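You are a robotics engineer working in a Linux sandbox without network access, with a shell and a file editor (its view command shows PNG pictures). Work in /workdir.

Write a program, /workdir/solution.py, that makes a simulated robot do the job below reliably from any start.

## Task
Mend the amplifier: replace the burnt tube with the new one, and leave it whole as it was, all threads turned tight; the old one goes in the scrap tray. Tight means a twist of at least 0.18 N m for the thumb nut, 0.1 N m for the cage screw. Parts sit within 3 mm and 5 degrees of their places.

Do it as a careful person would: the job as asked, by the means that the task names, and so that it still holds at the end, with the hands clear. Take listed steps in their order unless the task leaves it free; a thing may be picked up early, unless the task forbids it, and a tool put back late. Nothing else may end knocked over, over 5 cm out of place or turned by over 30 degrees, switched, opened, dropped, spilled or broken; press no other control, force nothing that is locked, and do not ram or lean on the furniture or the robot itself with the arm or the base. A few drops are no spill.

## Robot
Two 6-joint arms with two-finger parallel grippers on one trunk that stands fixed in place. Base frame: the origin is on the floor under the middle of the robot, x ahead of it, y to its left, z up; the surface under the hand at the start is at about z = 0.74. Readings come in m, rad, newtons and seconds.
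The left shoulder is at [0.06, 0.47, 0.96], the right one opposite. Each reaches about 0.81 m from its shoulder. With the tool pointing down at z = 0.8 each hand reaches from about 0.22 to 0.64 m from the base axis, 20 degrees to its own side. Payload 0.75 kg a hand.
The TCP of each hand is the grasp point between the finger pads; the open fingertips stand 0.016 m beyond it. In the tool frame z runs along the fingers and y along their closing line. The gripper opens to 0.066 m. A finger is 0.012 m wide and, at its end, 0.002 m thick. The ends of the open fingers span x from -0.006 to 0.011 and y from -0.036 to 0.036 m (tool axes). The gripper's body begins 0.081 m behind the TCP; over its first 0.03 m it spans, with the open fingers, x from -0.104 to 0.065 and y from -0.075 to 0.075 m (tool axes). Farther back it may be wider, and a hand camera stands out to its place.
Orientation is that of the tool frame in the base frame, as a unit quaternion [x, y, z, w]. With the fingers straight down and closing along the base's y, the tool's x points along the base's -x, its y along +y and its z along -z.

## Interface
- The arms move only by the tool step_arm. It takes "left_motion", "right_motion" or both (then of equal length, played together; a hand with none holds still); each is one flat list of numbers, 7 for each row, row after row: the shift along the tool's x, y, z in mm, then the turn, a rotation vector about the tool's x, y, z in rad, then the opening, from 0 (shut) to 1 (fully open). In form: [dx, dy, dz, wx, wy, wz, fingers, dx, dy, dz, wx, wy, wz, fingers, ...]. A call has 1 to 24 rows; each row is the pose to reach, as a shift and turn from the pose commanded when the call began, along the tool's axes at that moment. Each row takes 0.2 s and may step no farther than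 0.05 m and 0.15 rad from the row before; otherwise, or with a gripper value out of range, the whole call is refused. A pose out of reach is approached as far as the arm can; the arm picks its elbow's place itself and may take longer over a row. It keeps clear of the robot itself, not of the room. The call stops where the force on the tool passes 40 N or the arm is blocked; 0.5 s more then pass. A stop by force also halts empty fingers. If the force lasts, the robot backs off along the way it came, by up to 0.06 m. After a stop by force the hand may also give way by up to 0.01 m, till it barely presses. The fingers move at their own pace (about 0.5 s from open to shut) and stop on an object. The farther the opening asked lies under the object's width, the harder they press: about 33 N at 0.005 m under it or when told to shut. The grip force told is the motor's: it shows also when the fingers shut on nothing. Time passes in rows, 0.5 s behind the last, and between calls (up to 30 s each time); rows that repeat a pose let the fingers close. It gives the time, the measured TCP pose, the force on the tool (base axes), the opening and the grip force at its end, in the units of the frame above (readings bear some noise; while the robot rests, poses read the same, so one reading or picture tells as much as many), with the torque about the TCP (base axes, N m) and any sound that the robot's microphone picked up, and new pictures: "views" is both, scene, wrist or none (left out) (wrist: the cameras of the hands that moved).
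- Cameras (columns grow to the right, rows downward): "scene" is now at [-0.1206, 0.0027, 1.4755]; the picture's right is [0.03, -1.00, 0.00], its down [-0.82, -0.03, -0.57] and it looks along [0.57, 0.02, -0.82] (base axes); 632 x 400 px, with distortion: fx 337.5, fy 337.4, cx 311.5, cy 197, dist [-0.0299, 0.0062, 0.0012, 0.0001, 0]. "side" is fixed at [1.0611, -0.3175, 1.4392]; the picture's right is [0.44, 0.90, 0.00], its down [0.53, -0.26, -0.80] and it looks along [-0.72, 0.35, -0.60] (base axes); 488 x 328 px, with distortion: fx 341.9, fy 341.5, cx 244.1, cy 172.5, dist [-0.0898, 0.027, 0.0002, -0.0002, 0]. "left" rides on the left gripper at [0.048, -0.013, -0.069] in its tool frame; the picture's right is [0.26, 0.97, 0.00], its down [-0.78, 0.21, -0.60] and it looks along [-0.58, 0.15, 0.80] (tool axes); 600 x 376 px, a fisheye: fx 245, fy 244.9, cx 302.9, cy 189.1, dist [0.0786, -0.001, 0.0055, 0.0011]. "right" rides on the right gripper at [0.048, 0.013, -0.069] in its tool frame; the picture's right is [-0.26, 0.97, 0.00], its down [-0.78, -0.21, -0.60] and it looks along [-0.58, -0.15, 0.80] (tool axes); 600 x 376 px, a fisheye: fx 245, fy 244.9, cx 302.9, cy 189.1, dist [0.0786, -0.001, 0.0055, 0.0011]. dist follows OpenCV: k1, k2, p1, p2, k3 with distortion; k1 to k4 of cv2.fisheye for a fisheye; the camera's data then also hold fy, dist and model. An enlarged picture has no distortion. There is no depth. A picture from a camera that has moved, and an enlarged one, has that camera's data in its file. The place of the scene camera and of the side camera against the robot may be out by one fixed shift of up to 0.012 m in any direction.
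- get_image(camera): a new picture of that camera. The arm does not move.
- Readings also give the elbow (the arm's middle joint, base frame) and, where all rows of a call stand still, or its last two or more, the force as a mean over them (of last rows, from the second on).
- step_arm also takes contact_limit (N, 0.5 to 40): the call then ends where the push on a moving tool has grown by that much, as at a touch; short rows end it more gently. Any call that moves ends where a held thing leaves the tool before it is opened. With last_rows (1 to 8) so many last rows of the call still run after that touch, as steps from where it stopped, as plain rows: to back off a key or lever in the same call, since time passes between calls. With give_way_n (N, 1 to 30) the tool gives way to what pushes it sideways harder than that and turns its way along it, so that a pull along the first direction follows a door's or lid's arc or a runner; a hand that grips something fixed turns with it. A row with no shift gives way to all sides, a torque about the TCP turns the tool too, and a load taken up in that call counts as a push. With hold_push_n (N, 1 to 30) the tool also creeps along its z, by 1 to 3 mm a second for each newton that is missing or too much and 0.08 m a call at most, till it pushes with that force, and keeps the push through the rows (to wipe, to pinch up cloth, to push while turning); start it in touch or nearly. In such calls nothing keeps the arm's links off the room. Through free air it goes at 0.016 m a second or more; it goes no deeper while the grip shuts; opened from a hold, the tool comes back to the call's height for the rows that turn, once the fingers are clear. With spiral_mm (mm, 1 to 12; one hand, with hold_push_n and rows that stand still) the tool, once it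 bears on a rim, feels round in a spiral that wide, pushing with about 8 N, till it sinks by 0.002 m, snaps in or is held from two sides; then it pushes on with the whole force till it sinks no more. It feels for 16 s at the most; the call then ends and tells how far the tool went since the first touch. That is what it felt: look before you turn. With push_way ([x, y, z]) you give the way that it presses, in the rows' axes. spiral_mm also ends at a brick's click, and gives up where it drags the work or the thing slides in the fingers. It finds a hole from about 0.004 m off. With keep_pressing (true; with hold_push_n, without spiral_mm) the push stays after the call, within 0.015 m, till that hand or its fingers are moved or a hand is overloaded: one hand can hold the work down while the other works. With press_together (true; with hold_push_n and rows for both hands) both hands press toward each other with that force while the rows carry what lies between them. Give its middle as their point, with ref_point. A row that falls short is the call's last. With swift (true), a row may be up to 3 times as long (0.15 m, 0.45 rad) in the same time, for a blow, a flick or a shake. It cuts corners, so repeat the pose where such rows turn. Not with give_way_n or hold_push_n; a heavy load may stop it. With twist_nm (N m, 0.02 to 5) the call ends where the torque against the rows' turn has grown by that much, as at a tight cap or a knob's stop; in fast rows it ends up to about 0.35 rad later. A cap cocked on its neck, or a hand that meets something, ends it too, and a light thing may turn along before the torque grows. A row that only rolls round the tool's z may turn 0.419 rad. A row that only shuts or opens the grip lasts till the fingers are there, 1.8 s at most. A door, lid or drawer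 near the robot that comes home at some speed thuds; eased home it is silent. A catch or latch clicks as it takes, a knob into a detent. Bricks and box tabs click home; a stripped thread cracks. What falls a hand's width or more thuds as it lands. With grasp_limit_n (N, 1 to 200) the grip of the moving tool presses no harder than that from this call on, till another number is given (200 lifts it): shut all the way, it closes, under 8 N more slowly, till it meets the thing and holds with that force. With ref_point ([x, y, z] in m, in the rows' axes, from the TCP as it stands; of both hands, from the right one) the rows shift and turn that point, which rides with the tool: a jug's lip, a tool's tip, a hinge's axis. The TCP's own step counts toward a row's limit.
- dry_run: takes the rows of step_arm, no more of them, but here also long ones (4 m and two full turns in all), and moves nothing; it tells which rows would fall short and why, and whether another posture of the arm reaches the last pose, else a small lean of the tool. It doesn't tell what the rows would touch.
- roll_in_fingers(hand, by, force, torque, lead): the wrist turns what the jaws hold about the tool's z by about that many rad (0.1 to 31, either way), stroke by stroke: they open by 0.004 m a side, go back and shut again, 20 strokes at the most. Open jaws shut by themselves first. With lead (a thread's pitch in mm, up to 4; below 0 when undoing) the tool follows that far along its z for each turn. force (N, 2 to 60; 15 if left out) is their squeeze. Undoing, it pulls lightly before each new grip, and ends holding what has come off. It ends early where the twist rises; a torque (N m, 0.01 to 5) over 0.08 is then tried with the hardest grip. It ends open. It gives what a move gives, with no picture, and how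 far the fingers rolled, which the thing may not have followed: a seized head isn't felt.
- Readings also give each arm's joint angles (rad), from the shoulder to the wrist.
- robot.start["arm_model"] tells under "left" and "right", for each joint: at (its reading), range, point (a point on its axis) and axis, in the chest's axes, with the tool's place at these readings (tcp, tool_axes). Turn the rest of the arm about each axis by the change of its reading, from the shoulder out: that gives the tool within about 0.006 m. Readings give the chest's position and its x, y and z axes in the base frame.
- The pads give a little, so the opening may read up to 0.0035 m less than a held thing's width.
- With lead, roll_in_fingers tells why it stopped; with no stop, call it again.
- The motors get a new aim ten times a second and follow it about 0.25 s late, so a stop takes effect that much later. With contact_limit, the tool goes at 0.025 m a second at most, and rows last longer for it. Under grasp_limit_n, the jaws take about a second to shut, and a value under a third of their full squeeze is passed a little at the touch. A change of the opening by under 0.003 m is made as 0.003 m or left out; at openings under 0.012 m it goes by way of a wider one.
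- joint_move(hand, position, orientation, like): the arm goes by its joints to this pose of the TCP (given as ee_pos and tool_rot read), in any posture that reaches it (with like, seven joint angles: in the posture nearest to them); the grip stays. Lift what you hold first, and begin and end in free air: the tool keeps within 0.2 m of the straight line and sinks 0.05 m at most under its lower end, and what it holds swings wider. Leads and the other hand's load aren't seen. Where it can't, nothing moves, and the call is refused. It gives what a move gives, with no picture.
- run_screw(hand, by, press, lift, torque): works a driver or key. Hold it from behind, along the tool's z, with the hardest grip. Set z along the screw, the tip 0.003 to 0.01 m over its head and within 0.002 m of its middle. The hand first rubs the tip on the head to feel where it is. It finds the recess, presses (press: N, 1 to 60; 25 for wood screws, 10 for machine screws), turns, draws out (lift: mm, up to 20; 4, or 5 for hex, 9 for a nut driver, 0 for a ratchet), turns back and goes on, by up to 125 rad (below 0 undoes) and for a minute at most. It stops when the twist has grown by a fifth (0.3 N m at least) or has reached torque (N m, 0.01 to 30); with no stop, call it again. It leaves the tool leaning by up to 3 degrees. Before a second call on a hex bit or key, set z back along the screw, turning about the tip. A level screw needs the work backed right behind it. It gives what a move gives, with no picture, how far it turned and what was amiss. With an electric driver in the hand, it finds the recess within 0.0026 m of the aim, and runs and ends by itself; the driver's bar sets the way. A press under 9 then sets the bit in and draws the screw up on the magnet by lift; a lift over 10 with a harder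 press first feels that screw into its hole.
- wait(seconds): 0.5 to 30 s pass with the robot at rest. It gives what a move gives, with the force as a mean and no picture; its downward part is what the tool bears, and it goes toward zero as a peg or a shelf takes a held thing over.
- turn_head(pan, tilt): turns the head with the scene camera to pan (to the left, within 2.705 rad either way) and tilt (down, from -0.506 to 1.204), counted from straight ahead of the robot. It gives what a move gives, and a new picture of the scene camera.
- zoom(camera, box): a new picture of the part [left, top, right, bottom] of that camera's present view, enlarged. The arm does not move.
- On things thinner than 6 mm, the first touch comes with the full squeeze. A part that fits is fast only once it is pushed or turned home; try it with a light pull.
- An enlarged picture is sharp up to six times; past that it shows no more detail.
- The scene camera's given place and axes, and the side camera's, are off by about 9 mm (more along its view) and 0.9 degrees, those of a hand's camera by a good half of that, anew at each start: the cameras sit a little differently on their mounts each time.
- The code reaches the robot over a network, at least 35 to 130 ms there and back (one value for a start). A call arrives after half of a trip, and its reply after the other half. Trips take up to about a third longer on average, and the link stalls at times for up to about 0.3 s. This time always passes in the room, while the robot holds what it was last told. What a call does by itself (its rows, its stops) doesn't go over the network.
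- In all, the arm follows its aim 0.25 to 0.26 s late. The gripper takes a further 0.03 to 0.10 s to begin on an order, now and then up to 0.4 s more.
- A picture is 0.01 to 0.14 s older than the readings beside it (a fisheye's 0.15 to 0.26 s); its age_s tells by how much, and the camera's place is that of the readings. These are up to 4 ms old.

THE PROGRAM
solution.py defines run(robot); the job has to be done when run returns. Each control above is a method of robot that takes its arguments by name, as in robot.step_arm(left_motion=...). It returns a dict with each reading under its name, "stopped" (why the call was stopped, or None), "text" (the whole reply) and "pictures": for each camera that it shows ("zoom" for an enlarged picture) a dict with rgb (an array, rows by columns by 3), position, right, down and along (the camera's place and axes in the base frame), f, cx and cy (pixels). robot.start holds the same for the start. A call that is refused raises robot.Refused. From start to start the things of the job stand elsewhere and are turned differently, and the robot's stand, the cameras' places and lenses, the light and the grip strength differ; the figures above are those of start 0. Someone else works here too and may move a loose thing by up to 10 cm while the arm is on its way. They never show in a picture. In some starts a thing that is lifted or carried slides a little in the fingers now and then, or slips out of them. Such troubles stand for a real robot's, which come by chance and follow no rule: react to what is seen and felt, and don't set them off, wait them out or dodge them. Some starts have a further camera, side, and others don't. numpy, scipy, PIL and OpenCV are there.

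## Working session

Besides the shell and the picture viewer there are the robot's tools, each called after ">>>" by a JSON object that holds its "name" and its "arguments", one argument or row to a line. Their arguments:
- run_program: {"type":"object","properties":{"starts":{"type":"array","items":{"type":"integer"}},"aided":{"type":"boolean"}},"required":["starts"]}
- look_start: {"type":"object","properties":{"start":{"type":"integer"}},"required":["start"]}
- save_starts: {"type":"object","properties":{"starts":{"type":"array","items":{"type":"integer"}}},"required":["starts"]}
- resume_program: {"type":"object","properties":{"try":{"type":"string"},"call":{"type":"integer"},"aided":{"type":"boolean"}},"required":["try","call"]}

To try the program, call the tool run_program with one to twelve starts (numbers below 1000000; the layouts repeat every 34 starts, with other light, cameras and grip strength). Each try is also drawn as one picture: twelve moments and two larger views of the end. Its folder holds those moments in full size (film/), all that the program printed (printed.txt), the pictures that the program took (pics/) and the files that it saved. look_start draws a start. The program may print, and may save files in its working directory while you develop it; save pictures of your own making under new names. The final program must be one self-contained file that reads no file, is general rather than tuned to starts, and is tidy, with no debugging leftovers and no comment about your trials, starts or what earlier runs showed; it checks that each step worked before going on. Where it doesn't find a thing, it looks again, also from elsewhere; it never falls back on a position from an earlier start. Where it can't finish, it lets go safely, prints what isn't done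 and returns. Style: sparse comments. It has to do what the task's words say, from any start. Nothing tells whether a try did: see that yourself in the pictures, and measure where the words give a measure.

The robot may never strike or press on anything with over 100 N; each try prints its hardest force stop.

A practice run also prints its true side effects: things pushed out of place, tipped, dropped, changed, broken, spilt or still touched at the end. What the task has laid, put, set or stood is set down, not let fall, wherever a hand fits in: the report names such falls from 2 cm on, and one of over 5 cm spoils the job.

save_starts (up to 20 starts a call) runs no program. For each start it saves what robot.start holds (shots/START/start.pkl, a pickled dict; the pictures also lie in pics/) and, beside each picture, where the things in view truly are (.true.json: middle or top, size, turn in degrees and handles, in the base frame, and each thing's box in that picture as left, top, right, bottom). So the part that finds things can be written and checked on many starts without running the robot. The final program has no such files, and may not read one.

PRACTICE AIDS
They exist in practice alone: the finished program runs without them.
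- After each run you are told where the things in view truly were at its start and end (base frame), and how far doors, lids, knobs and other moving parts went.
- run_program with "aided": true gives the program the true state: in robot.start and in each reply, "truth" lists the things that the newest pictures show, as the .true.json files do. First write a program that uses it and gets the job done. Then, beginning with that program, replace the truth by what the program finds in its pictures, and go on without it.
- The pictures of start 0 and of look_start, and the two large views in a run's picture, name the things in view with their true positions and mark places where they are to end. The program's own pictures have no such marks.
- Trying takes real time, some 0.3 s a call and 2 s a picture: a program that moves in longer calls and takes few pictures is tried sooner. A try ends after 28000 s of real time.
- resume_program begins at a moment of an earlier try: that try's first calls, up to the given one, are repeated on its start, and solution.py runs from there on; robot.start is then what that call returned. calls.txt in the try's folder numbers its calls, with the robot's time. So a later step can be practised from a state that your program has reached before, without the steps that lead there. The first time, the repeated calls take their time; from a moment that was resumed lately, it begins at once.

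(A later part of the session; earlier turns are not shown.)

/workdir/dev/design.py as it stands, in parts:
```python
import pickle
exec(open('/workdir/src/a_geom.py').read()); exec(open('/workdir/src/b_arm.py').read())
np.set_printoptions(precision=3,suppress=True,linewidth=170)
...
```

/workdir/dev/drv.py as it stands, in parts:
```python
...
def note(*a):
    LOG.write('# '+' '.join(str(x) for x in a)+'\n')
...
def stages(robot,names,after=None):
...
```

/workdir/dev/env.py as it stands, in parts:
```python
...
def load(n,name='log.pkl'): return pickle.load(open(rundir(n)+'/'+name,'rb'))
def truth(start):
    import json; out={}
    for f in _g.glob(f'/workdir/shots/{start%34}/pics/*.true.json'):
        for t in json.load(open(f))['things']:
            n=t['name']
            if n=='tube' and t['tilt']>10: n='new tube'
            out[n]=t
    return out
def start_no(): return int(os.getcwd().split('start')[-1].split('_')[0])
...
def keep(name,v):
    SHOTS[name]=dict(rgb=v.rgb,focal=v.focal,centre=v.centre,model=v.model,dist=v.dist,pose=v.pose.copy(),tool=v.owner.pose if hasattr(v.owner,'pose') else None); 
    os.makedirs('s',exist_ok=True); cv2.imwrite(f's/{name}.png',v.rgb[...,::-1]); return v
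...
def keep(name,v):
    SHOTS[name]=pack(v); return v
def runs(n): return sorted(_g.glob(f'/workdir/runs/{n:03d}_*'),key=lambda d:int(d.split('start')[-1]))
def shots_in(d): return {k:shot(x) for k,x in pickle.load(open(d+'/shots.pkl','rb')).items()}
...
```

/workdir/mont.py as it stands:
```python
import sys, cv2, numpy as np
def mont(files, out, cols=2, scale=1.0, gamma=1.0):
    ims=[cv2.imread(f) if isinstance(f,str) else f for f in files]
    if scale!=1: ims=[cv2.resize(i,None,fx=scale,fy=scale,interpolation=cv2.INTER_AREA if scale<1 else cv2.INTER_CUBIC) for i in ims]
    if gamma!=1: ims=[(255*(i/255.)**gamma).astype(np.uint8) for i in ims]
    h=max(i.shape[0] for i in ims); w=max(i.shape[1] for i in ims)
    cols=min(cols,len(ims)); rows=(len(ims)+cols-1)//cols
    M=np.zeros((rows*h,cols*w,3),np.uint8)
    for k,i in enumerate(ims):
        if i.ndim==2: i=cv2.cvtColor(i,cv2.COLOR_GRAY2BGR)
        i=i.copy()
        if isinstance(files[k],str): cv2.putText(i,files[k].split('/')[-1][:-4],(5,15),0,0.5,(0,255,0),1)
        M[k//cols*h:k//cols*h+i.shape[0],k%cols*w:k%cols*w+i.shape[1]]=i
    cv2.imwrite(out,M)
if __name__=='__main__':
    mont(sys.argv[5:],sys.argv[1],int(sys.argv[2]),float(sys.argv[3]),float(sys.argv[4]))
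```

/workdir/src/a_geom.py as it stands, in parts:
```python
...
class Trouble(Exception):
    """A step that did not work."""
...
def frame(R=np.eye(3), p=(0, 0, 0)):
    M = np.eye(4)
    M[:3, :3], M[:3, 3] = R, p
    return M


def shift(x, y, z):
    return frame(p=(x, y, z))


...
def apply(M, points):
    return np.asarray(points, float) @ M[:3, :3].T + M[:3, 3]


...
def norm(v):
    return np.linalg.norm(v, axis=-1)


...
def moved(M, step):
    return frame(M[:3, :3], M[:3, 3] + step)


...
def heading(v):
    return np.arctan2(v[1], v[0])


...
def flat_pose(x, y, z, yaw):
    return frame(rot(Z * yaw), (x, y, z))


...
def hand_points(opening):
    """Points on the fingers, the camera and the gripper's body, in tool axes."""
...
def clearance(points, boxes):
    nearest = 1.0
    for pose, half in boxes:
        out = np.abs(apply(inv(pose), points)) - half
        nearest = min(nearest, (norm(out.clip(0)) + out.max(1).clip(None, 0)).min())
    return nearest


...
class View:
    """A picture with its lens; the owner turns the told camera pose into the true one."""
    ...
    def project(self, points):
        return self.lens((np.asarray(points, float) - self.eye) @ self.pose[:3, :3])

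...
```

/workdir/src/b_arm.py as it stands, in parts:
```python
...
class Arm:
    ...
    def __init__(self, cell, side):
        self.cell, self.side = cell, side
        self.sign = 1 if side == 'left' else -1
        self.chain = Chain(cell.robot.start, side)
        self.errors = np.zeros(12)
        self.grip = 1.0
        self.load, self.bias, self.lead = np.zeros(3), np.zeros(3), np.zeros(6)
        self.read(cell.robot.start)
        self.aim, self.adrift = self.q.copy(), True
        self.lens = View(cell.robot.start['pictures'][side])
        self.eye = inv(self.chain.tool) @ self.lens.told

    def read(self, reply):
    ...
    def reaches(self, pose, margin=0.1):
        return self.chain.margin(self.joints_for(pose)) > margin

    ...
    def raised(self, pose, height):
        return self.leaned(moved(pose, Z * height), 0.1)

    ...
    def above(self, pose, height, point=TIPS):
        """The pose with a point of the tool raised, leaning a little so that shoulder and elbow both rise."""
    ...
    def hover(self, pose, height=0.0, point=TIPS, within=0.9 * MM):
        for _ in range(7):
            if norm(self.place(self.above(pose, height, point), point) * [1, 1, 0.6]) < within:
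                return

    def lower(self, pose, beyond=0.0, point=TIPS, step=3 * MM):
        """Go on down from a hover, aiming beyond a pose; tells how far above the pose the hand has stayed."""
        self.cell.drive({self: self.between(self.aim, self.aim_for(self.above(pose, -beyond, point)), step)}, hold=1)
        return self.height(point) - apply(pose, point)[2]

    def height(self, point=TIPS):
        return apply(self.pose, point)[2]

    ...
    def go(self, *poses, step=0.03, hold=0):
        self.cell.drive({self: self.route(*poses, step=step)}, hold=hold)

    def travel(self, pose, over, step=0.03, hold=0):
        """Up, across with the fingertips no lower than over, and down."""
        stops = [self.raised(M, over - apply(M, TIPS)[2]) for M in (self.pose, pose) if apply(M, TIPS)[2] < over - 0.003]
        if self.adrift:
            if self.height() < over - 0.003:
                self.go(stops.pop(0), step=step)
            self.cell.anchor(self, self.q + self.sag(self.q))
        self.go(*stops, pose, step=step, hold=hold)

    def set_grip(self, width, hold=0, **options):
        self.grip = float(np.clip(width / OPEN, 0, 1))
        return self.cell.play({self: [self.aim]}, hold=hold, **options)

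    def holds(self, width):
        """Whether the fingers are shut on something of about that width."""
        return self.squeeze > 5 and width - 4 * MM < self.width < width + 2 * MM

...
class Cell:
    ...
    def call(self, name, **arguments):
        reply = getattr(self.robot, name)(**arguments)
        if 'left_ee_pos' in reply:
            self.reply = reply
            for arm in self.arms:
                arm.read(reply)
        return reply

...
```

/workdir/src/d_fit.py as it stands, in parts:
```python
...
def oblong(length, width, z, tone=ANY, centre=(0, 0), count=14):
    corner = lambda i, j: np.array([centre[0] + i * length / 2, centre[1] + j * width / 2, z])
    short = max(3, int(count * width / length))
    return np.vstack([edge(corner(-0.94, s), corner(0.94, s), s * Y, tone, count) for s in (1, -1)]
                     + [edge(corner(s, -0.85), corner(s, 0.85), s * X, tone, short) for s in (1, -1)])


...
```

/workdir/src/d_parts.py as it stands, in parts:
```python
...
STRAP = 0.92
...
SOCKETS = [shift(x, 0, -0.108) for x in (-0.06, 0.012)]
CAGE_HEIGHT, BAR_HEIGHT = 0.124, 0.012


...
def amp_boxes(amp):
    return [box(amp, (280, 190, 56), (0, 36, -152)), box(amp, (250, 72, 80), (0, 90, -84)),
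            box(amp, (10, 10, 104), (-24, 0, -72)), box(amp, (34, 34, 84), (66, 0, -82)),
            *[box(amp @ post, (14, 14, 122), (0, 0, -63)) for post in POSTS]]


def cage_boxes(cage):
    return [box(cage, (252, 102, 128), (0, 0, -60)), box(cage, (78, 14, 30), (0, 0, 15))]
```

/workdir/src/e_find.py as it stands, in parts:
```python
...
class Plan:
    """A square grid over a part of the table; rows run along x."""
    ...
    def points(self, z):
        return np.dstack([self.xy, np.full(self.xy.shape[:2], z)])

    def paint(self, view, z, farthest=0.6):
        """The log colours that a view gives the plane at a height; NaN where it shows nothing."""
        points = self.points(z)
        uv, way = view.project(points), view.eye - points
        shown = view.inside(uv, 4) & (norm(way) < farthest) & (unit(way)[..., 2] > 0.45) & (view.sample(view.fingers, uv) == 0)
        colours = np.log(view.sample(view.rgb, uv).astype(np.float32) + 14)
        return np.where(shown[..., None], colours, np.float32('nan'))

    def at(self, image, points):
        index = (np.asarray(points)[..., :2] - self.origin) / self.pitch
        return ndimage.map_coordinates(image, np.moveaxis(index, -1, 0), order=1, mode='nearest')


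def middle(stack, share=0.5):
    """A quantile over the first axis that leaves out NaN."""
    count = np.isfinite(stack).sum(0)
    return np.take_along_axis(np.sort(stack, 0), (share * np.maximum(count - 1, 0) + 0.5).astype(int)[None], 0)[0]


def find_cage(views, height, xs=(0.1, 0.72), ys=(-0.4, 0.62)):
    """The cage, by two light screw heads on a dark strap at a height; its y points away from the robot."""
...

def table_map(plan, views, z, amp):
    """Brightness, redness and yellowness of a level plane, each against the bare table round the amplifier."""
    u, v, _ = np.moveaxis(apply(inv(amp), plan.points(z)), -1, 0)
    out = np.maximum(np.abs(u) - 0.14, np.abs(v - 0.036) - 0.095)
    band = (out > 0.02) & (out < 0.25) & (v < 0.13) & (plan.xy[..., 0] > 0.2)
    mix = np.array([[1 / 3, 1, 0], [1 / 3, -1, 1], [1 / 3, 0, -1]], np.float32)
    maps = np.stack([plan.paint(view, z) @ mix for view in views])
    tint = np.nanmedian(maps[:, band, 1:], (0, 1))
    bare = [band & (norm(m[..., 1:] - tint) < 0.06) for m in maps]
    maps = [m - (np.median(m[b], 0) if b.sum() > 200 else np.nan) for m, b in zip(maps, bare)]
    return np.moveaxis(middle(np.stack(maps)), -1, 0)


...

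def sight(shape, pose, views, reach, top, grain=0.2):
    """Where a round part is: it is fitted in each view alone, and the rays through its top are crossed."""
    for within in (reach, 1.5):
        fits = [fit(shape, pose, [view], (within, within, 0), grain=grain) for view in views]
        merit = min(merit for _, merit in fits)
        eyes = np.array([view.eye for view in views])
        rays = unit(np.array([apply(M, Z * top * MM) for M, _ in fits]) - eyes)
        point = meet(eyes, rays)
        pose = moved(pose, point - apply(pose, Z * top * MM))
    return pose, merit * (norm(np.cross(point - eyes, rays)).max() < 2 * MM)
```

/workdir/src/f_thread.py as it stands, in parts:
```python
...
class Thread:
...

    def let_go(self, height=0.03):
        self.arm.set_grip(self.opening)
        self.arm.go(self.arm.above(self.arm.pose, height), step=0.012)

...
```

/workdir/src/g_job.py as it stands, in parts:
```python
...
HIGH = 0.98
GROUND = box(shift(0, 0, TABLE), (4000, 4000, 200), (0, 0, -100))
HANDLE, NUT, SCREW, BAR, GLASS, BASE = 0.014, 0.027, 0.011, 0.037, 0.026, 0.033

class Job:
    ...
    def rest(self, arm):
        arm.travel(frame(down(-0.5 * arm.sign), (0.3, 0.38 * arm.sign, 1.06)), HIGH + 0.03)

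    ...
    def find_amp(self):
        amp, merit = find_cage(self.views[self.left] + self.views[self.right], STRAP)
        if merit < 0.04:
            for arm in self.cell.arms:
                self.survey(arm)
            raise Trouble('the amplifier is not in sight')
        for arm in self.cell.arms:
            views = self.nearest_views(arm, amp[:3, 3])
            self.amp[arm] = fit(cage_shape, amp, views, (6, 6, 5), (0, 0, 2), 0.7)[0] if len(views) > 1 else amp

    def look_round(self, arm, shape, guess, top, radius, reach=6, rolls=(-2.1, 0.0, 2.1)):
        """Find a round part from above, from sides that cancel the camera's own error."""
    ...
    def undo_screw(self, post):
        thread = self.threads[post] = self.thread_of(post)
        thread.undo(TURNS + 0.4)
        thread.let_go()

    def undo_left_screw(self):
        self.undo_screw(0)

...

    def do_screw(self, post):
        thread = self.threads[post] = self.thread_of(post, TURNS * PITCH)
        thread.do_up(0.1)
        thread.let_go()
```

```bash
cd /workdir; python -c "
exec(open('dev/env.py').read())
for n in range(34):
    T=truth(n); t=T.get('new tube'); a=T['tube cage']; y=T.get('scrap tray',{})
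    print(n,a['centre'][:2],'tube',t and (t['centre'],t['yaw'],t['tilt']),'tray',y.get('centre',[0,0])[:2],y.get('yaw'))
import json
for f in _g.glob('shots/15/pics/*scene.true.json'):
    for t in json.load(open(f))['things']:
        if t['name']=='tube': print(t)
s=pickle.load(open('shots/0/start.pkl','rb')); print(s['arm_model']['left']['range'])
"
```

```text
0 [0.409, 0.11] tube ([0.317, -0.064, 0.755], 11.0, 94) tray [0.47, -0.274] -108.0
1 [0.359, -0.04] tube ([0.321, -0.388, 0.755], -48.0, 94) tray [0.442, -0.354] -88.0
2 [0.409, 0.01] tube ([0.358, -0.345, 0.755], 163.0, 94) tray [0, 0] None
3 [0.359, 0.06] tube ([0.235, -0.061, 0.755], 88.0, 94) tray [0.466, -0.286] -62.0
4 [0.353, 0.155] tube ([0.339, 0.005, 0.755], 88.0, 94) tray [0.609, -0.059] -55.0
5 [0.359, 0.06] tube ([0.297, -0.267, 0.758], -8.0, 100) tray [0.44, -0.265] -108.0
6 [0.359, 0.06] tube ([0.251, -0.329, 0.755], -104.0, 94) tray [0.5, -0.272] -104.0
7 [0.359, -0.04] tube ([0.321, -0.457, 0.755], -41.0, 94) tray [0.48, -0.35] -93.0
8 [0.409, 0.11] tube ([0.345, -0.164, 0.755], -1.0, 94) tray [0.488, -0.255] -84.0
9 [0.409, 0.01] tube ([0.227, -0.098, 0.755], -34.0, 94) tray [0, 0] None
10 [0.359, -0.04] tube ([0.292, -0.389, 0.755], -19.0, 94) tray [0.521, -0.415] -70.0
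11 [0.409, -0.04] tube ([0.284, -0.078, 0.755], 104.0, 94) tray [0.414, -0.411] -58.0
12 [0.409, 0.01] tube ([0.274, -0.127, 0.755], -114.0, 94) tray [0.507, -0.362] -111.0
13 [0.359, 0.06] tube ([0.294, -0.343, 0.755], 71.0, 94) tray [0.478, -0.328] -68.0
14 [0.459, 0.06] tube ([0.388, -0.091, 0.755], 53.0, 94) tray [0.575, -0.272] -108.0
15 [0.459, 0.11] tube None tray [0, 0] None
16 [0.359, 0.06] tube ([0.358, -0.355, 0.755], -57.0, 94) tray [0.498, -0.292] -91.0
17 [0.409, 0.01] tube ([0.379, -0.359, 0.755], -6.0, 94) tray [0.507, -0.367] -100.0
18 [0.359, -0.04] tube ([0.336, -0.348, 0.755], 165.0, 94) tray [0.47, -0.396] -77.0
19 [0.409, 0.01] tube ([0.358, -0.361, 0.755], 5.0, 94) tray [0.469, -0.36] -92.0
20 [0.359, 0.06] tube ([0.32, -0.17, 0.755], 139.0, 94) tray [0.441, -0.322] -108.0
21 [0.359, 0.06] tube ([0.298, -0.224, 0.758], -5.0, 100) tray [0.416, -0.297] -94.0
22 [0.359, 0.06] tube ([0.332, -0.195, 0.755], -90.0, 94) tray [0.505, -0.319] -118.0
23 [0.409, 0.01] tube ([0.296, -0.1, 0.755], -3.0, 94) tray [0.498, -0.338] -101.0
24 [0.359, 0.06] tube ([0.326, -0.276, 0.755], -23.0, 94) tray [0.48, -0.324] -110.0
25 [0.409, 0.11] tube ([0.256, 0.062, 0.755], -5.0, 94) tray [0.468, -0.228] -128.0
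26 [0.359, 0.06] tube ([0.298, -0.247, 0.755], 58.0, 94) tray [0.464, -0.303] -104.0
27 [0.359, 0.06] tube ([0.226, -0.018, 0.755], 40.0, 94) tray [0.405, -0.283] 161.0
28 [0.359, 0.06] tube ([0.306, -0.232, 0.755], -6.0, 94) tray [0.453, -0.279] -69.0
29 [0.359, -0.04] tube ([0.295, -0.419, 0.755], -66.0, 94) tray [0.456, -0.401] -78.0
30 [0.359, 0.06] tube ([0.302, -0.24, 0.755], -13.0, 94) tray [0.526, -0.313] -89.0
31 [0.353, 0.155] tube ([0.385, -0.03, 0.755], -86.0, 94) tray [0, 0] None
32 [0.359, 0.06] tube ([0.282, -0.215, 0.756], 121.0, 94) tray [0.523, -0.266] -94.0
33 [0.409, 0.11] tube ([0.348, -0.182, 0.755], 125.0, 94) tray [0.534, -0.267] -105.0
{'name': 'tube', 'centre': [0.459, 0.098, 0.842], 'size': [0.033, 0.033, 0.086], 'yaw': -90.0, 'tilt': 0, 'foot_top_z': [0.799, 0.885], 'box': [289, 145, 299, 165]}
{'name': 'tube', 'centre': [0.34, -0.2, 0.789], 'size': [0.033, 0.033, 0.086], 'yaw': -90.0, 'tilt': 0, 'foot_top_z': [0.746, 0.832], 'box': [378, 187, 391, 206]}
[[-3.05433, 3.05433], [-1.81514, 1.22173], [0.0, 0.0], [0.03491, 3.10669], [-3.05433, 3.05433], [-1.8326, 2.19911], [-3.05433, 3.05433]]
```

```bash
cd /workdir; cat > dev/tm2.py <<'E'
exec(open('/workdir/dev/env.py').read())
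for d in runs(24):
    n=int(d.split('start')[-1]); S=shots_in(d); vs=[v for k,v in S.items() if str(k).startswith('c')]
    amp,_=find_cage(vs,STRAP); plan=Plan((0.1,0.8),(-0.6,0.75),0.004); z=TABLE
    u, v, _ = np.moveaxis(apply(inv(amp), plan.points(z)), -1, 0)
    out = np.maximum(np.abs(u) - 0.14, np.abs(v - 0.036) - 0.095)
    band = (out > 0.02) & (out < 0.25) & (v < 0.13) & (plan.xy[..., 0] > 0.2)
    mix = np.array([[1 / 3, 1, 0], [1 / 3, -1, 1], [1 / 3, 0, -1]], np.float32)
    maps = np.stack([plan.paint(view, z) @ mix for view in vs])
    print(n,len(vs),[ (s,np.nanmedian(maps[[v.side==s for v in vs]][:,band],(0,1)).round(2)) for s in ('left','right')], [round(float(np.nanstd([np.nanmedian(m[band][:,k]) for m,v in zip(maps,vs) if v.side=='right'])),2) for k in range(3)])
E
python dev/tm2.py 2>&1 | grep -v Warn
```

```text
36 28 [('left', array([5.11, 0.16, 0.2 ], dtype=float32)), ('right', array([4.99, 0.15, 0.2 ], dtype=float32))] [0.06, 0.0, 0.01]
37 28 [('left', array([5.04, 0.17, 0.15], dtype=float32)), ('right', array([4.91, 0.17, 0.19], dtype=float32))] [0.08, 0.0, 0.01]
38 28 [('left', array([4.83, 0.17, 0.2 ], dtype=float32)), ('right', array([5.06, 0.16, 0.21], dtype=float32))] [0.06, 0.01, 0.0]
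39 28 [('left', array([4.97, 0.15, 0.13], dtype=float32)), ('right', array([5.06, 0.18, 0.16], dtype=float32))] [0.08, 0.0, 0.04]
41 28 [('left', array([5.13, 0.19, 0.21], dtype=float32)), ('right', array([5.05, 0.16, 0.2 ], dtype=float32))] [0.17, 0.02, 0.03]
43 28 [('left', array([4.88, 0.19, 0.23], dtype=float32)), ('right', array([4.95, 0.18, 0.22], dtype=float32))] [0.06, 0.0, 0.0]
45 28 [('left', array([4.97, 0.18, 0.21], dtype=float32)), ('right', array([4.92, 0.29, 0.24], dtype=float32))] [0.14, 0.01, 0.02]
48 28 [('left', array([5.02, 0.14, 0.14], dtype=float32)), ('right', array([5.  , 0.15, 0.16], dtype=float32))] [0.06, 0.0, 0.0]
49 28 [('left', array([4.89, 0.21, 0.2 ], dtype=float32)), ('right', array([4.87, 0.21, 0.21], dtype=float32))] [0.04, 0.0, 0.0]
55 28 [('left', array([4.99, 0.24, 0.24], dtype=float32)), ('right', array([4.94, 0.16, 0.16], dtype=float32))] [0.06, 0.01, 0.0]
61 28 [('left', array([4.84, 0.13, 0.13], dtype=float32)), ('right', array([4.86, 0.15, 0.15], dtype=float32))] [0.07, 0.01, 0.05]
65 28 [('left', array([4.68, 0.15, 0.16], dtype=float32)), ('right', array([4.9 , 0.17, 0.18], dtype=float32))] [0.08, 0.0, 0.0]
```

```bash
cd /workdir; cat > dev/tm.py <<'E'
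exec(open('/workdir/dev/env.py').read())
side=sys.argv[1]; ims=[]
for d in runs(24):
    n=int(d.split('start')[-1]); S=shots_in(d); vs=[v for k,v in S.items() if str(k).startswith('c')]
    amp,_=find_cage(vs,STRAP); y0=-0.1 if side=='left' else -0.65; plan=Plan((0.05,0.75),(y0,y0+0.85),0.004)
    b,r,y=table_map(plan,[v for v in vs if v.side==side],TABLE,amp)
    im=np.nan_to_num(np.dstack([128+150*(b-y*1.0),128+150*b,128+150*(b+r*1.5)]),nan=0).clip(0,255).astype(np.uint8)
    bare=(np.abs(b+0.1)<0.3)&(np.hypot(r,y)<0.09)
    bare=ndimage.median_filter(bare,5)
    im[bare^ndimage.binary_erosion(bare)]=(0,255,0)
    im=np.ascontiguousarray(im[::-1,::-1]); im=cv2.resize(im,None,fx=1.5,fy=1.5)
    px=lambda p:(int((y0+0.85-p[1])/0.004*1.5),int((0.75-p[0])/0.004*1.5))
    cv2.circle(im,px((0.06,0.47)),4,(0,0,255),-1); cv2.putText(im,f'{n} L{n%34}',(5,15),0,0.5,(0,255,255),1)
    cv2.polylines(im,[np.array([px(apply(amp,[a,c,0])) for a,c in ((-.14,-.059),(.14,-.059),(.14,.131),(-.14,.131))])],True,(255,0,255),1)
    ims.append(im)
cv2.imwrite('v/a.png',np.vstack([np.hstack(ims[i:i+4]) for i in range(0,len(ims),4)]))
E
rm -f v/a.png; python dev/tm.py left 2>&1 | grep -v Warn
```

```text
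(no output)
```

View /workdir/v/a.png

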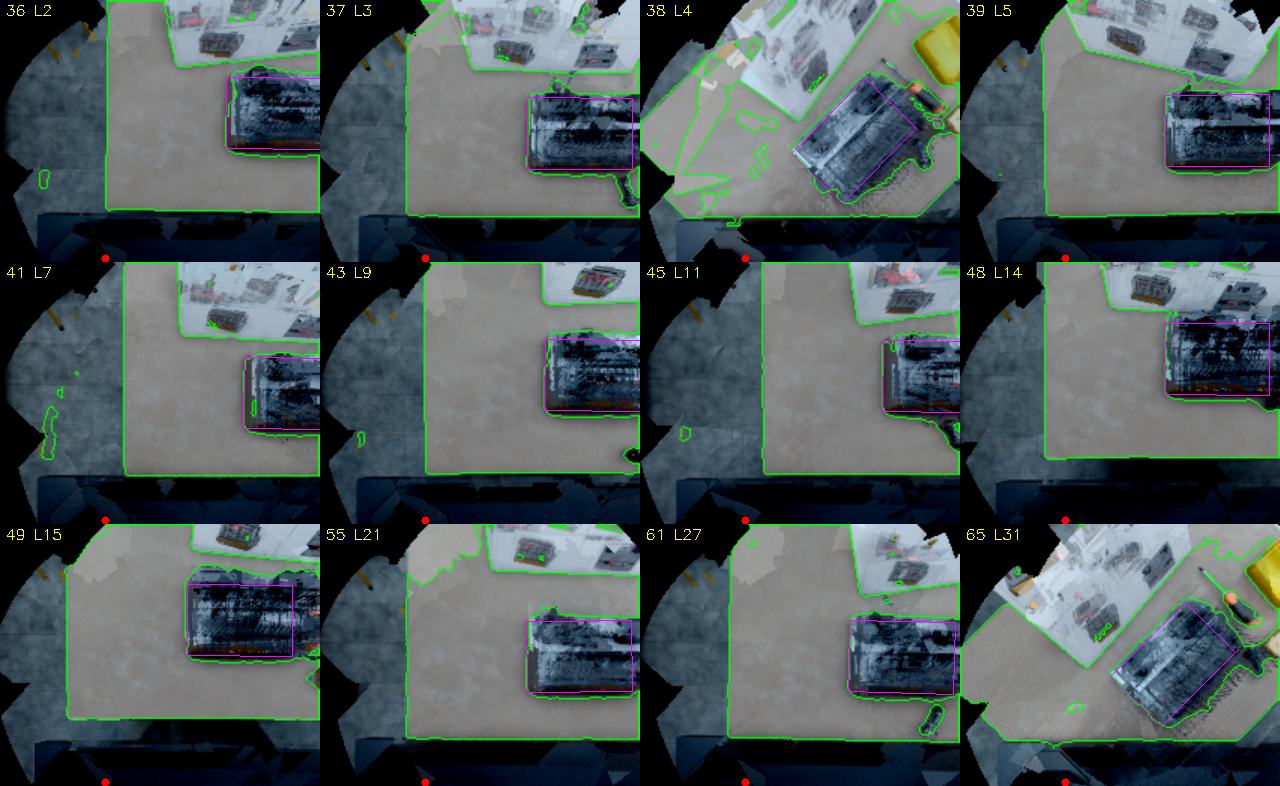

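```bash
cd /workdir; python - <<'E'
import re
s=open('src/e_find.py').read()
a=s.index('def table_map'); b=s.index('def sight')
new='''class Table(Plan):
    """Brightness, redness and yellowness of a level plane in one camera, each against the bare table."""

    def __init__(self, views, amp, z=TABLE, pitch=0.003):
        super().__init__((0.1, 0.76), (-0.66, 0.78), pitch)
        self.z = z
        u, v, _ = np.moveaxis(apply(inv(amp), self.points(z)), -1, 0)
        out = np.maximum(np.abs(u) - 0.14, np.abs(v - 0.036) - 0.095)
        self.amp = out < 0.004
        band = (out > 0.02) & (out < 0.3) & (v < 0.13) & (self.xy[..., 0] > 0.2)
        mix = np.array([[1 / 3, 1, 0], [1 / 3, -1, 1], [1 / 3, 0, -1]], np.float32)
        maps = np.stack([self.paint(view, z) @ mix for view in views])
        maps[..., 1:] -= np.nanmedian(maps[:, band, 1:], (0, 1))
        for colours in maps:
            plain = band & (norm(colours[..., 1:]) < 0.06)
            colours[..., 0] -= np.median(colours[plain, 0]) if plain.sum() > 200 else np.nan
        self.bright, self.red, self.yellow = np.moveaxis(middle(maps), -1, 0)

    @cached_property
    def room(self):
        """How far each spot is from the nearest one that is not bare table."""
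        bare = (np.abs(self.bright + 0.1) < 0.4) & (self.red + self.yellow > -0.15) & (np.maximum(self.red, self.yellow) < 0.13)
        return ndimage.distance_transform_edt(ndimage.median_filter(bare, 5) & ~self.amp) * self.pitch

    def best_oblong(self, inner, length, width, outer=None):
        """Where an oblong (mm) covers most of one map while a band round it covers most of another."""
        reach = int((np.hypot(length, width) / 2 + 14) * MM / self.pitch)
        grid = np.stack(np.mgrid[-reach:reach + 1, -reach:reach + 1], -1) * self.pitch / MM
        best, pose = -1.0, None
        for yaw in np.arange(0, np.pi, np.pi / 36):
            out = np.max(np.abs(grid @ rot(Z * yaw)[:2, :2]) - [length / 2, width / 2], -1)
            parts = [(inner, out <= 0)] + ([] if outer is None else [(outer, (out > 4) & (out < 14))])
            score = np.prod([cv2.filter2D(image.astype(np.float32), -1, part / part.sum(), borderType=cv2.BORDER_CONSTANT)
                             for image, part in parts], 0)
            if score.max() > best:
                best, pose = score.max(), flat_pose(*self.xy[np.unravel_index(score.argmax(), score.shape)], self.z, yaw)
        return pose, best


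'''
open('src/e_find.py','w').write(s[:a]+new+s[b:])
E
cat > dev/tm.py <<'E'
exec(open('/workdir/dev/env.py').read())
side=sys.argv[1]; ims=[]
def tim(T,k=1.0):
    b,r,y=T.bright,T.red,T.yellow
    im=np.nan_to_num(np.dstack([128+150*(b-y*1.0),128+150*b,128+150*(b+r*1.5)]),nan=0).clip(0,255).astype(np.uint8)
    return im
for d in runs(24):
    n=int(d.split('start')[-1]); S=shots_in(d); vs=[v for k,v in S.items() if str(k).startswith('c')]
    amp,_=find_cage(vs,STRAP); t0=time.time()
    T=Table([v for v in vs if v.side==side],amp); im=tim(T); bare=T.room>0; print(n,round(time.time()-t0,2),end='; ')
    im[bare^ndimage.binary_erosion(bare)]=(0,255,0)
    im=np.ascontiguousarray(im[::-1,::-1]); im=im[:,:300].copy() if side=='left' else im[:,180:].copy()
    cv2.putText(im,f'{n} L{n%34}',(5,15),0,0.5,(0,255,255),1)
    ims.append(im)
cv2.imwrite('v/a.png',np.vstack([np.hstack(ims[i:i+4]) for i in range(0,len(ims),4)]))
E
rm -f v/a.png; python dev/tm.py left 2>&1 | grep -v Warn; cp v/a.png v/b.png;  python dev/tm.py right 2>&1 | grep -v Warn; python -c "
import cv2,numpy as np
cv2.imwrite('v/a.png',np.vstack([cv2.imread('v/b.png')[:220],cv2.imread('v/a.png')]))"
```

```text
36 0.32; 37 0.32; 38 0.29; 39 0.31; 41 0.33; 43 0.34; 45 0.3; 48 0.28; 49 0.3; 55 0.29; 61 0.3; 65 0.32; 
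36 0.33; 37 0.34; 38 0.32; 39 0.33; 41 0.32; 43 0.33; 45 0.34; 48 0.31; 49 0.31; 55 0.31; 61 0.32; 65 0.31; 
```

View /workdir/v/a.png

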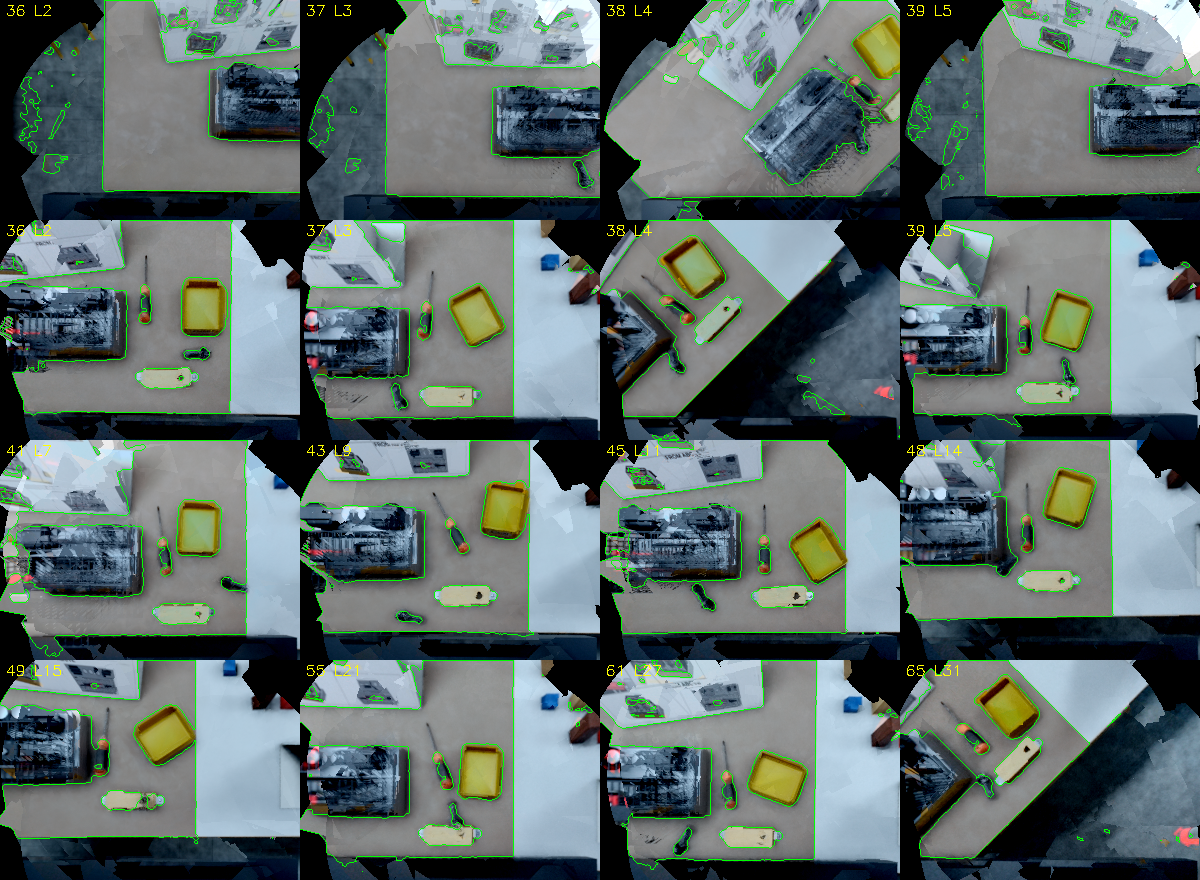

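```bash
cd /workdir; python - <<'E'
s=open('src/e_find.py').read()
s=s.replace('''        bare = (np.abs(self.bright + 0.1) < 0.4) & (self.red + self.yellow > -0.15) & (np.maximum(self.red, self.yellow) < 0.13)
        return ndimage.distance_transform_edt(ndimage.median_filter(bare, 5) & ~self.amp) * self.pitch
''','''        bare = (np.abs(self.bright + 0.07) < 0.37) & (self.red + self.yellow > -0.15) & (np.maximum(self.red, self.yellow) < 0.13)
        return ndimage.distance_transform_edt(np.pad(ndimage.median_filter(bare, 5) & ~self.amp, 1))[1:-1, 1:-1] * self.pitch

    def free_spots(self, length, width, yaws, margin, step=5):
        """Poses at which an oblong (mm) lies on bare table, and the room that is left round it."""
        cover = np.stack(np.meshgrid(np.linspace(-length, length, 11), np.linspace(-width, width, 5), 0), -1).reshape(-1, 3) * MM / 2
        middles = self.points(self.z)[::step, ::step][self.room[::step, ::step] > width * MM / 2 + margin]
        for yaw in yaws:
            rooms = self.at(self.room, middles[:, None] + cover @ rot(Z * yaw).T).min(1)
            yield from ((flat_pose(*p, yaw), room) for p, room in zip(middles, rooms) if room > margin)
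''')
open('src/e_find.py','w').write(s)
s=open('src/g_job.py').read()
a=s.index('    def undo_left_screw'); b=s.index('    def do_screw')
s=s[:a]+s[b:]
s+='''
    # ------------------------------------------------------------ carrying and parking

    def obstacles(self, arm, but=None):
        """Boxes round the amplifier and what is parked."""
        return amp_boxes(self.amp[arm]) + [b for part, pose in self.parked.items() if part is not but for b in part.boxes(pose)]

    def parking(self, part, held, boxes):
        """A place on bare table for a part that the left hand holds."""
        arm, amp = self.left, self.amp[self.left]
        shoulder, hand = arm.chain.points[1], hand_points(part.grip + 0.012)
        rim = oblong(*part.size[:2], 0, count=6)[:, :3]

        def cost(spot):
            pose, room = spot
            free = clearance(apply(pose, rim), boxes)
            return (0.3 * abs(norm((pose[:3, 3] - shoulder)[:2]) - 0.4) - 2 * min(room, part.margin) - min(free, part.distance)
                    + 0.3 * max(0, apply(inv(amp), pose[:3, 3])[1] - 0.02) + 0.01 * abs(heading(pose[:2, 0] @ amp[:2, :2])))

        yaws = heading(amp[:, 0]) + np.radians([0, 22, 45, 68, 90, 112])
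        for pose, _ in sorted(self.table.free_spots(*part.size[:2], yaws, 0.008), key=cost):
            pose = moved(pose, Z * part.origin)
            grip = pose @ inv(held)
            if (all(arm.reaches(moved(grip, Z * up)) for up in (0, 0.14)) and clearance(apply(grip, hand), boxes) > 0.015
                    and clearance(apply(pose, rim), boxes) > 0.02):
                return pose
        raise Trouble(f'there is no room for the {part.name}')
'''
open('src/g_job.py','w').write(s)
s=open('src/d_parts.py').read()
a=s.index('def cage_boxes')
s=s[:a]+'''class Part:
    """A part that is taken off: its size (mm), the height of its origin over its foot, and the width it is gripped by."""

    def __init__(self, name, shape, size, origin, grip, margin, distance):
        self.name, self.shape, self.size, self.origin, self.grip = name, shape, size, origin, grip
        self.margin, self.distance = margin, distance

    def boxes(self, pose):
        return [box(pose, self.size, (0, 0, self.size[2] / 2 - self.origin / MM))]


CAGE = Part('cage', cage_shape, (252, 102, 154), 0.124, 0.014, 0.025, 0.22)
NUT = Part('thumb nut', nut_shape, (27, 27, 16), 0.0, 0.027, 0.05, 0.09)
BAR = Part('retainer bar', bar_shape, (106, 36, 12), 0.012, 0.037, 0.04, 0.08)
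'''
s=s.replace("CAGE_HEIGHT, BAR_HEIGHT = 0.124, 0.012\n","")
open('src/d_parts.py','w').write(s)
s=open('src/g_job.py').read()
s=s.replace("HANDLE, NUT, SCREW, BAR, GLASS, BASE = 0.014, 0.027, 0.011, 0.037, 0.026, 0.033","SCREW, GLASS, BASE = 0.011, 0.026, 0.033")
open('src/g_job.py','w').write(s)
E
cat > dev/pk.py <<'E'
exec(open('/workdir/dev/env.py').read())
class R: pass
ims=[]
def tim(T):
    b,r,y=T.bright,T.red,T.yellow
    return np.nan_to_num(np.dstack([128+150*(b-y*1.0),128+150*b,128+150*(b+r*1.5)]),nan=0).clip(0,255).astype(np.uint8)
for d in runs(24):
    n=int(d.split('start')[-1]); S=shots_in(d); vs=[v for k,v in S.items() if str(k).startswith('c')]
    amp,_=find_cage(vs,STRAP); r=R(); r.start=pickle.load(open(f'shots/{n%34}/start.pkl','rb')); job=Job(r); job.amp={job.left:amp}
    T=job.table=Table([v for v in vs if v.side=='left'],amp); im=tim(T); arm=job.left; t0=time.time()
    lean=next(l for l in np.arange(0,0.7,0.02) if arm.reaches(moved(amp@shift(0,0,0.024)@frame(rot(-Y*l)@DOWN),Z*0.145),0.15))
    for part,g in ((CAGE,shift(0,0,0.024)@frame(rot(-Y*lean)@DOWN)),(NUT,frame(DOWN,(0,0,0.019))),(BAR,frame(DOWN,(0,0,0.006)))):
        try: p=job.parked[part]=job.parking(part,inv(g),job.obstacles(arm))
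        except Trouble as e: print(e); continue
        c=apply(p,np.array([(a*part.size[0],b*part.size[1],0) for a,b in ((1,1),(1,-1),(-1,-1),(-1,1))])*MM/2)
        cv2.polylines(im,[((c[:,:2]-T.origin)/T.pitch)[:,::-1].round().astype(int)],True,(0,255,0),1)
    print(n,round(lean,2),round(time.time()-t0,1),[p[:2,3].round(2) for p in job.parked.values()])
    im=np.ascontiguousarray(im[::-1,::-1][:,:300]); cv2.putText(im,f'{n} L{n%34}',(5,15),0,0.5,(0,255,255),1); ims.append(im)
cv2.imwrite('v/a.png',np.vstack([np.hstack(ims[i:i+4]) for i in range(0,len(ims),4)]))
E
rm -f v/a.png; python dev/pk.py 2>&1 | grep -v Warn
```

```text
36 0.46 1.4 [array([0.45, 0.39]), array([0.25, 0.12]), array([0.39, 0.24])]
37 0.06 1.1 [array([0.39, 0.45]), array([0.33, 0.3 ]), array([0.22, 0.11])]
38 0.0 1.1 [array([0.36, 0.59]), array([0.24, 0.03]), array([0.39, 0.44])]
39 0.04 1.2 [array([0.39, 0.45]), array([0.39, 0.32]), array([0.24, 0.11])]
41 0.5 1.3 [array([0.4 , 0.35]), array([0.33, 0.2 ]), array([0.24, 0.11])]
43 0.46 1.8 [array([0.45, 0.39]), array([0.25, 0.12]), array([0.39, 0.24])]
45 0.64 1.5 [array([0.43, 0.35]), array([0.25, 0.12]), array([0.39, 0.2 ])]
48 0.42 1.4 [array([0.46, 0.45]), array([0.3 , 0.15]), array([0.43, 0.3 ])]
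49 0.24 1.5 [array([0.46, 0.5 ]), array([0.3 , 0.15]), array([0.45, 0.35])]
55 0.06 1.4 [array([0.45, 0.45]), array([0.33, 0.3 ]), array([0.22, 0.11])]
61 0.08 1.5 [array([0.45, 0.44]), array([0.39, 0.3 ]), array([0.22, 0.11])]
65 0.0 0.9 [array([0.33, 0.63]), array([0.24, 0.03]), array([0.27, 0.42])]
```

View /workdir/v/a.png

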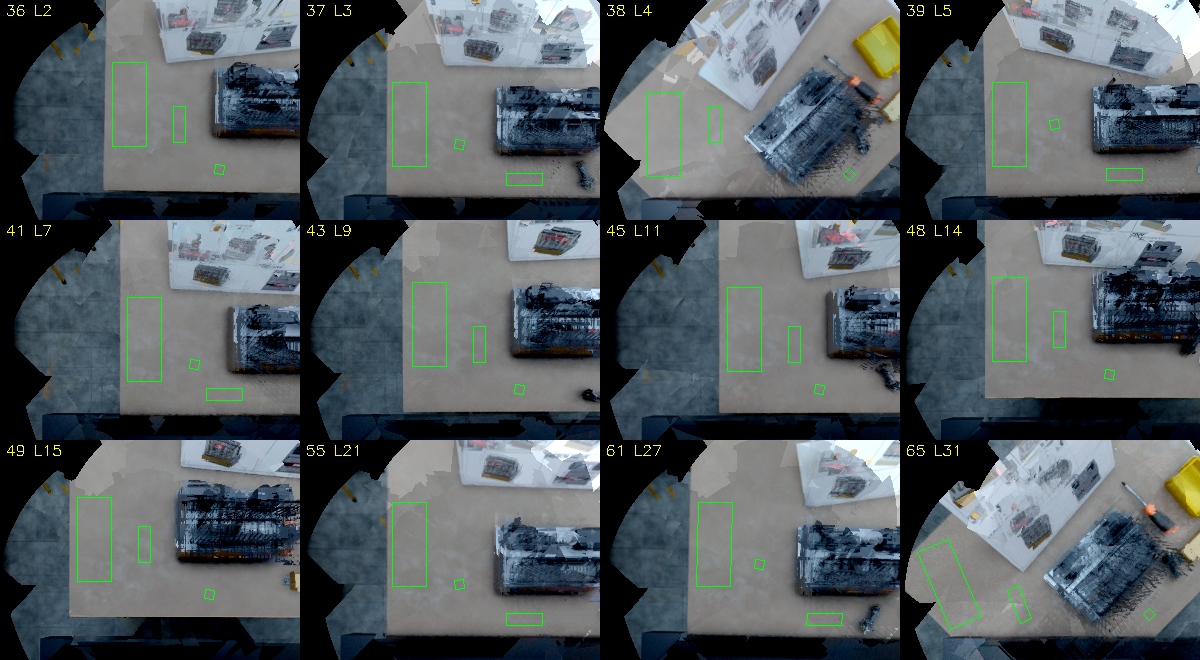

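```bash
cd /workdir; python - <<'E'
s=open('src/g_job.py').read()
s=s.replace('''                    + 0.3 * max(0, apply(inv(amp), pose[:3, 3])[1] - 0.02) + 0.01 * abs(heading(pose[:2, 0] @ amp[:2, :2])))''',
'''                    + 0.2 * (apply(inv(amp), pose[:3, 3])[:2] + [0.15, -0.02]).clip(0).sum() + 0.01 * abs(heading(pose[:2, 0] @ amp[:2, :2])))''')
s=s.replace('''            self.amp[arm] = fit(cage_shape, amp, views, (6, 6, 5), (0, 0, 2), 0.7)[0] if len(views) > 1 else amp
''','''            self.amp[arm] = fit(cage_shape, amp, views, (6, 6, 5), (0, 0, 2), 0.7)[0] if len(views) > 1 else amp
        self.table = Table(self.views[self.left], self.amp[self.left])
''')
s+='''
    def grasp(self, arm, pose, part, width, clear, spare=0.016, within=1.2 * MM):
        """Come down on a part from a clear height and grip it."""
        arm.set_grip(width + spare)
        arm.travel(arm.above(pose, clear + 0.014), HIGH)
        arm.hover(pose, clear, within=1.5 * MM)
        if arm.lower(pose, step=6 * MM) > 4 * MM:
            arm.go(arm.above(pose, clear + 0.014))
            raise Trouble('something is in the way of the fingers')
        if norm(gap(arm.pose, pose)[:3]) > within:
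            arm.hover(pose, within=within)
        arm.set_grip(0)
        if not arm.holds(width):
            arm.let_go(width + spare, clear + 0.014)
            raise Trouble('the fingers did not get hold')
        arm.held = inv(arm.pose) @ part
        arm.held[1, 3] = 0

    def park(self, part):
        arm = self.left
        spot = self.parking(part, arm.held, self.obstacles(arm))
        pose = spot @ inv(arm.held)
        foot = apply(arm.held, -Z * part.origin)
        if part is CAGE:
            arm.go(arm.raised(moved(arm.pose, (pose - arm.pose)[:3, 3] * [0.6, 0.6, 0]), 0), step=0.02)
        arm.travel(moved(pose, Z * 0.03), arm.height(), step=0.02)
        arm.hover(moved(pose, Z * 0.009), point=foot, within=2 * MM)
        if arm.lower(pose, 0.006, foot) > 0.006:
            raise Trouble(f'the {part.name} does not reach the table')
        now = arm.pose @ arm.held
        self.parked[part] = flat_pose(*now[:2, 3], spot[2, 3], heading(now[:, 0]))
        arm.let_go(part.grip + 0.016)

    # ------------------------------------------------------------ the cage

    def cage_in_hand(self):
        arm = self.left
        cage, merit = fit(cage_shape, arm.pose @ arm.held, [self.cell.look(arm)], (10, 3, 6), (1.5, 6, 1.5), 0.4)
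        return inv(arm.pose) @ cage, merit

    def cage_off(self):
        arm, amp = self.left, self.amp[self.left]
        self.rest(self.right)
        grips = [shift(0, 0, 0.024) @ frame(rot(-Y * lean) @ DOWN) for lean in np.arange(0, 0.8, 0.02)]
        self.handle = next((g for g in grips if arm.reaches(moved(amp @ g, Z * 0.145), 0.15)), grips[-1])
        self.grasp(arm, amp @ self.handle, amp, CAGE.grip, 0.028, 0.024)
        self.seated, self.seen = arm.pose, self.cage_in_hand()[0]
        arm.load = Z * 3.0
        arm.go(moved(self.seated, Z * 0.018), step=0.004, hold=1)
        if arm.height() - apply(self.seated, TIPS)[2] < 0.008:
            raise Trouble('the cage is held down')
        arm.go(moved(self.seated, Z * 0.04 - 0.004 * amp[:3, 1]), moved(self.seated, Z * 0.145 - 0.004 * amp[:3, 1]), step=0.012)
        self.park(CAGE)
'''
open('src/g_job.py','w').write(s)
s=open('src/b_arm.py').read()
s=s.replace('''        self.go(*stops, pose, step=step, hold=hold)
''','''        if norm((pose - self.pose)[:3, 3]) > 0.1:
            self.bias = np.zeros(3)
        self.go(*stops, pose, step=step, hold=hold)
''')
s=s.replace('''    def holds(self, width):''','''    def let_go(self, opening, height=0.04):
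        self.load, self.held = np.zeros(3), None
        self.set_grip(opening)
        self.go(self.above(self.pose, height), step=0.012)

    def holds(self, width):''')
s=s.replace("        self.grip = 1.0\n","        self.grip, self.held = 1.0, None\n")
open('src/b_arm.py','w').write(s)
s=open('src/f_thread.py').read()
a=s.index('    def let_go'); b=s.index('    def undo')
s=s[:a]+s[b:]
open('src/f_thread.py','w').write(s)
s=open('src/g_job.py').read()
s=s.replace("thread.let_go()","thread.arm.let_go(thread.opening, 0.03)")
open('src/g_job.py','w').write(s)
E
cat >> dev/drv.py <<'E'
def snap(job,tag,point=None,radius=0.16,names=()):
    """scene-camera picture (enlarged round a point) and the truth of named things"""
    cell=job.cell; os.makedirs('s',exist_ok=True)
    if not hasattr(job,'scene'): job.scene=View(pickle.load(open(f'/workdir/shots/{start_no()%34}/start.pkl','rb'))['pictures']['scene'])
    lens=job.scene; uv=lens.project(np.array(point)+radius*np.vstack([lens.pose[:3,:2].T*[[1],[0.7]],-lens.pose[:3,:2].T*[[1],[0.7]]]))
    r=cell.call('zoom',camera='scene',box=[int(v) for v in (*uv.min(0).clip(0),*np.minimum(uv.max(0),lens.size))]); cv2.imwrite(f's/{tag}.jpg',(255*(r['pictures']['zoom']['rgb'][...,::-1]/255.)**0.7).astype(np.uint8))
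    note('snap',tag,[(t['name'],t['centre'],t['yaw'],t['tilt']) for t in r.get('truth') or [] if t['name'] in names])
def hand(job,arm,tag,names=()):
    os.makedirs('s',exist_ok=True); r=job.cell.call('get_image',camera=arm.side); v=View(r['pictures'][arm.side],arm); keep(tag,v)
    cv2.imwrite(f's/{tag}.jpg',(255*(v.rgb[...,::-1]/255.)**0.7).astype(np.uint8))
    note('hand',tag,[(t['name'],t['centre'],t['yaw'],t['tilt']) for t in r.get('truth') or [] if t['name'] in names]); return v
E
cat > solution.py <<'E'
exec(open('/workdir/dev/drv.py').read())
def prep(job): job.table=Table(job.views[job.left],job.amp[job.left])
def look(job):
    snap(job,'amp',job.amp[job.left][:3,3]-Z*0.08,names=('cage screw','tube cage')); snap(job,'cage',job.parked[CAGE][:3,3],names=('cage screw','tube cage')); note(job.parked[CAGE])
def run(robot): stages(robot,[prep,'cage_off',look])
E
```

```text
(no output)
```

>>> {"name": "resume_program", "arguments": {
  "try": "033_start68",
  "call": 145,
  "aided": true
}}

```text
start 68: the program ran to its end; ended at 334 s after 24 calls; force stops 0; side effects: none; picture: runs/034_start68/film.png
truly, at the start (base frame, m): tube retainer bar middle [0.409, 0.134, 0.879], turned -90.0 degrees; tube cage middle [0.409, 0.11, 0.873], turned -90.0 degrees; rectifier tube middle [0.409, 0.044, 0.838], turned -90.0 degrees; tube middle [0.409, 0.098, 0.842], turned -90.0 degrees; tube middle [0.317, -0.064, 0.755], turned 11.0 degrees; thumb nut middle [0.409, 0.134, 0.893], turned -90.0 degrees; cage screw middle [0.409, 0.218, 0.916], turned -90.0 degrees; cage screw middle [0.409, 0.002, 0.916], turned -90.0 degrees; burnt tube middle [0.409, 0.17, 0.842], turned -90.0 degrees; scrap top [0.47, -0.274, 0.744], turned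 -108.0 degrees; tube power amplifier middle [0.445, 0.11, 0.829], turned -90.0 degrees; cross screwdriver middle [0.497, -0.129, 0.755], turned -6.0 degrees; scrap tray middle [0.47, -0.274, 0.756], turned -108.0 degrees; leaflet middle [0.702, 0.244, 0.873], turned -76.0 degrees
truly, at the end (base frame, m): tube retainer bar middle [0.409, 0.134, 0.879], turned -90.0 degrees; tube cage middle [0.435, 0.494, 0.817], turned 0.0 degrees; rectifier tube middle [0.409, 0.044, 0.838], turned -90.0 degrees; tube middle [0.409, 0.098, 0.842], turned -90.0 degrees; tube middle [0.317, -0.064, 0.755], turned 11.0 degrees; thumb nut middle [0.409, 0.134, 0.893], turned -90.0 degrees; cage screw middle [0.326, 0.494, 0.86], turned 133.0 degrees; cage screw middle [0.542, 0.495, 0.86], turned 118.0 degrees; burnt tube middle [0.409, 0.17, 0.842], turned -90.0 degrees; scrap top [0.47, -0.274, 0.744], turned -108.0 degrees; scrap tray middle [0.47, -0.274, 0.756], turned -108.0 degrees; leaflet middle [0.702, 0.244, 0.873], turned -76.0 degrees; tube power amplifier middle [0.445, 0.11, 0.829], turned -90.0 degrees; medium diffuser block middle [0.58, -0.535, 0.778], turned 95.0 degrees; cross screwdriver middle [0.497, -0.129, 0.755], turned -6.0 degrees
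restored /workdir/runs/033_start68/ck_290.1_undo_right_screw.pkl
prep ok t=292 n=1 real=2
cage_off ok t=332 n=21 real=34
look ok t=334 n=24 real=36
```

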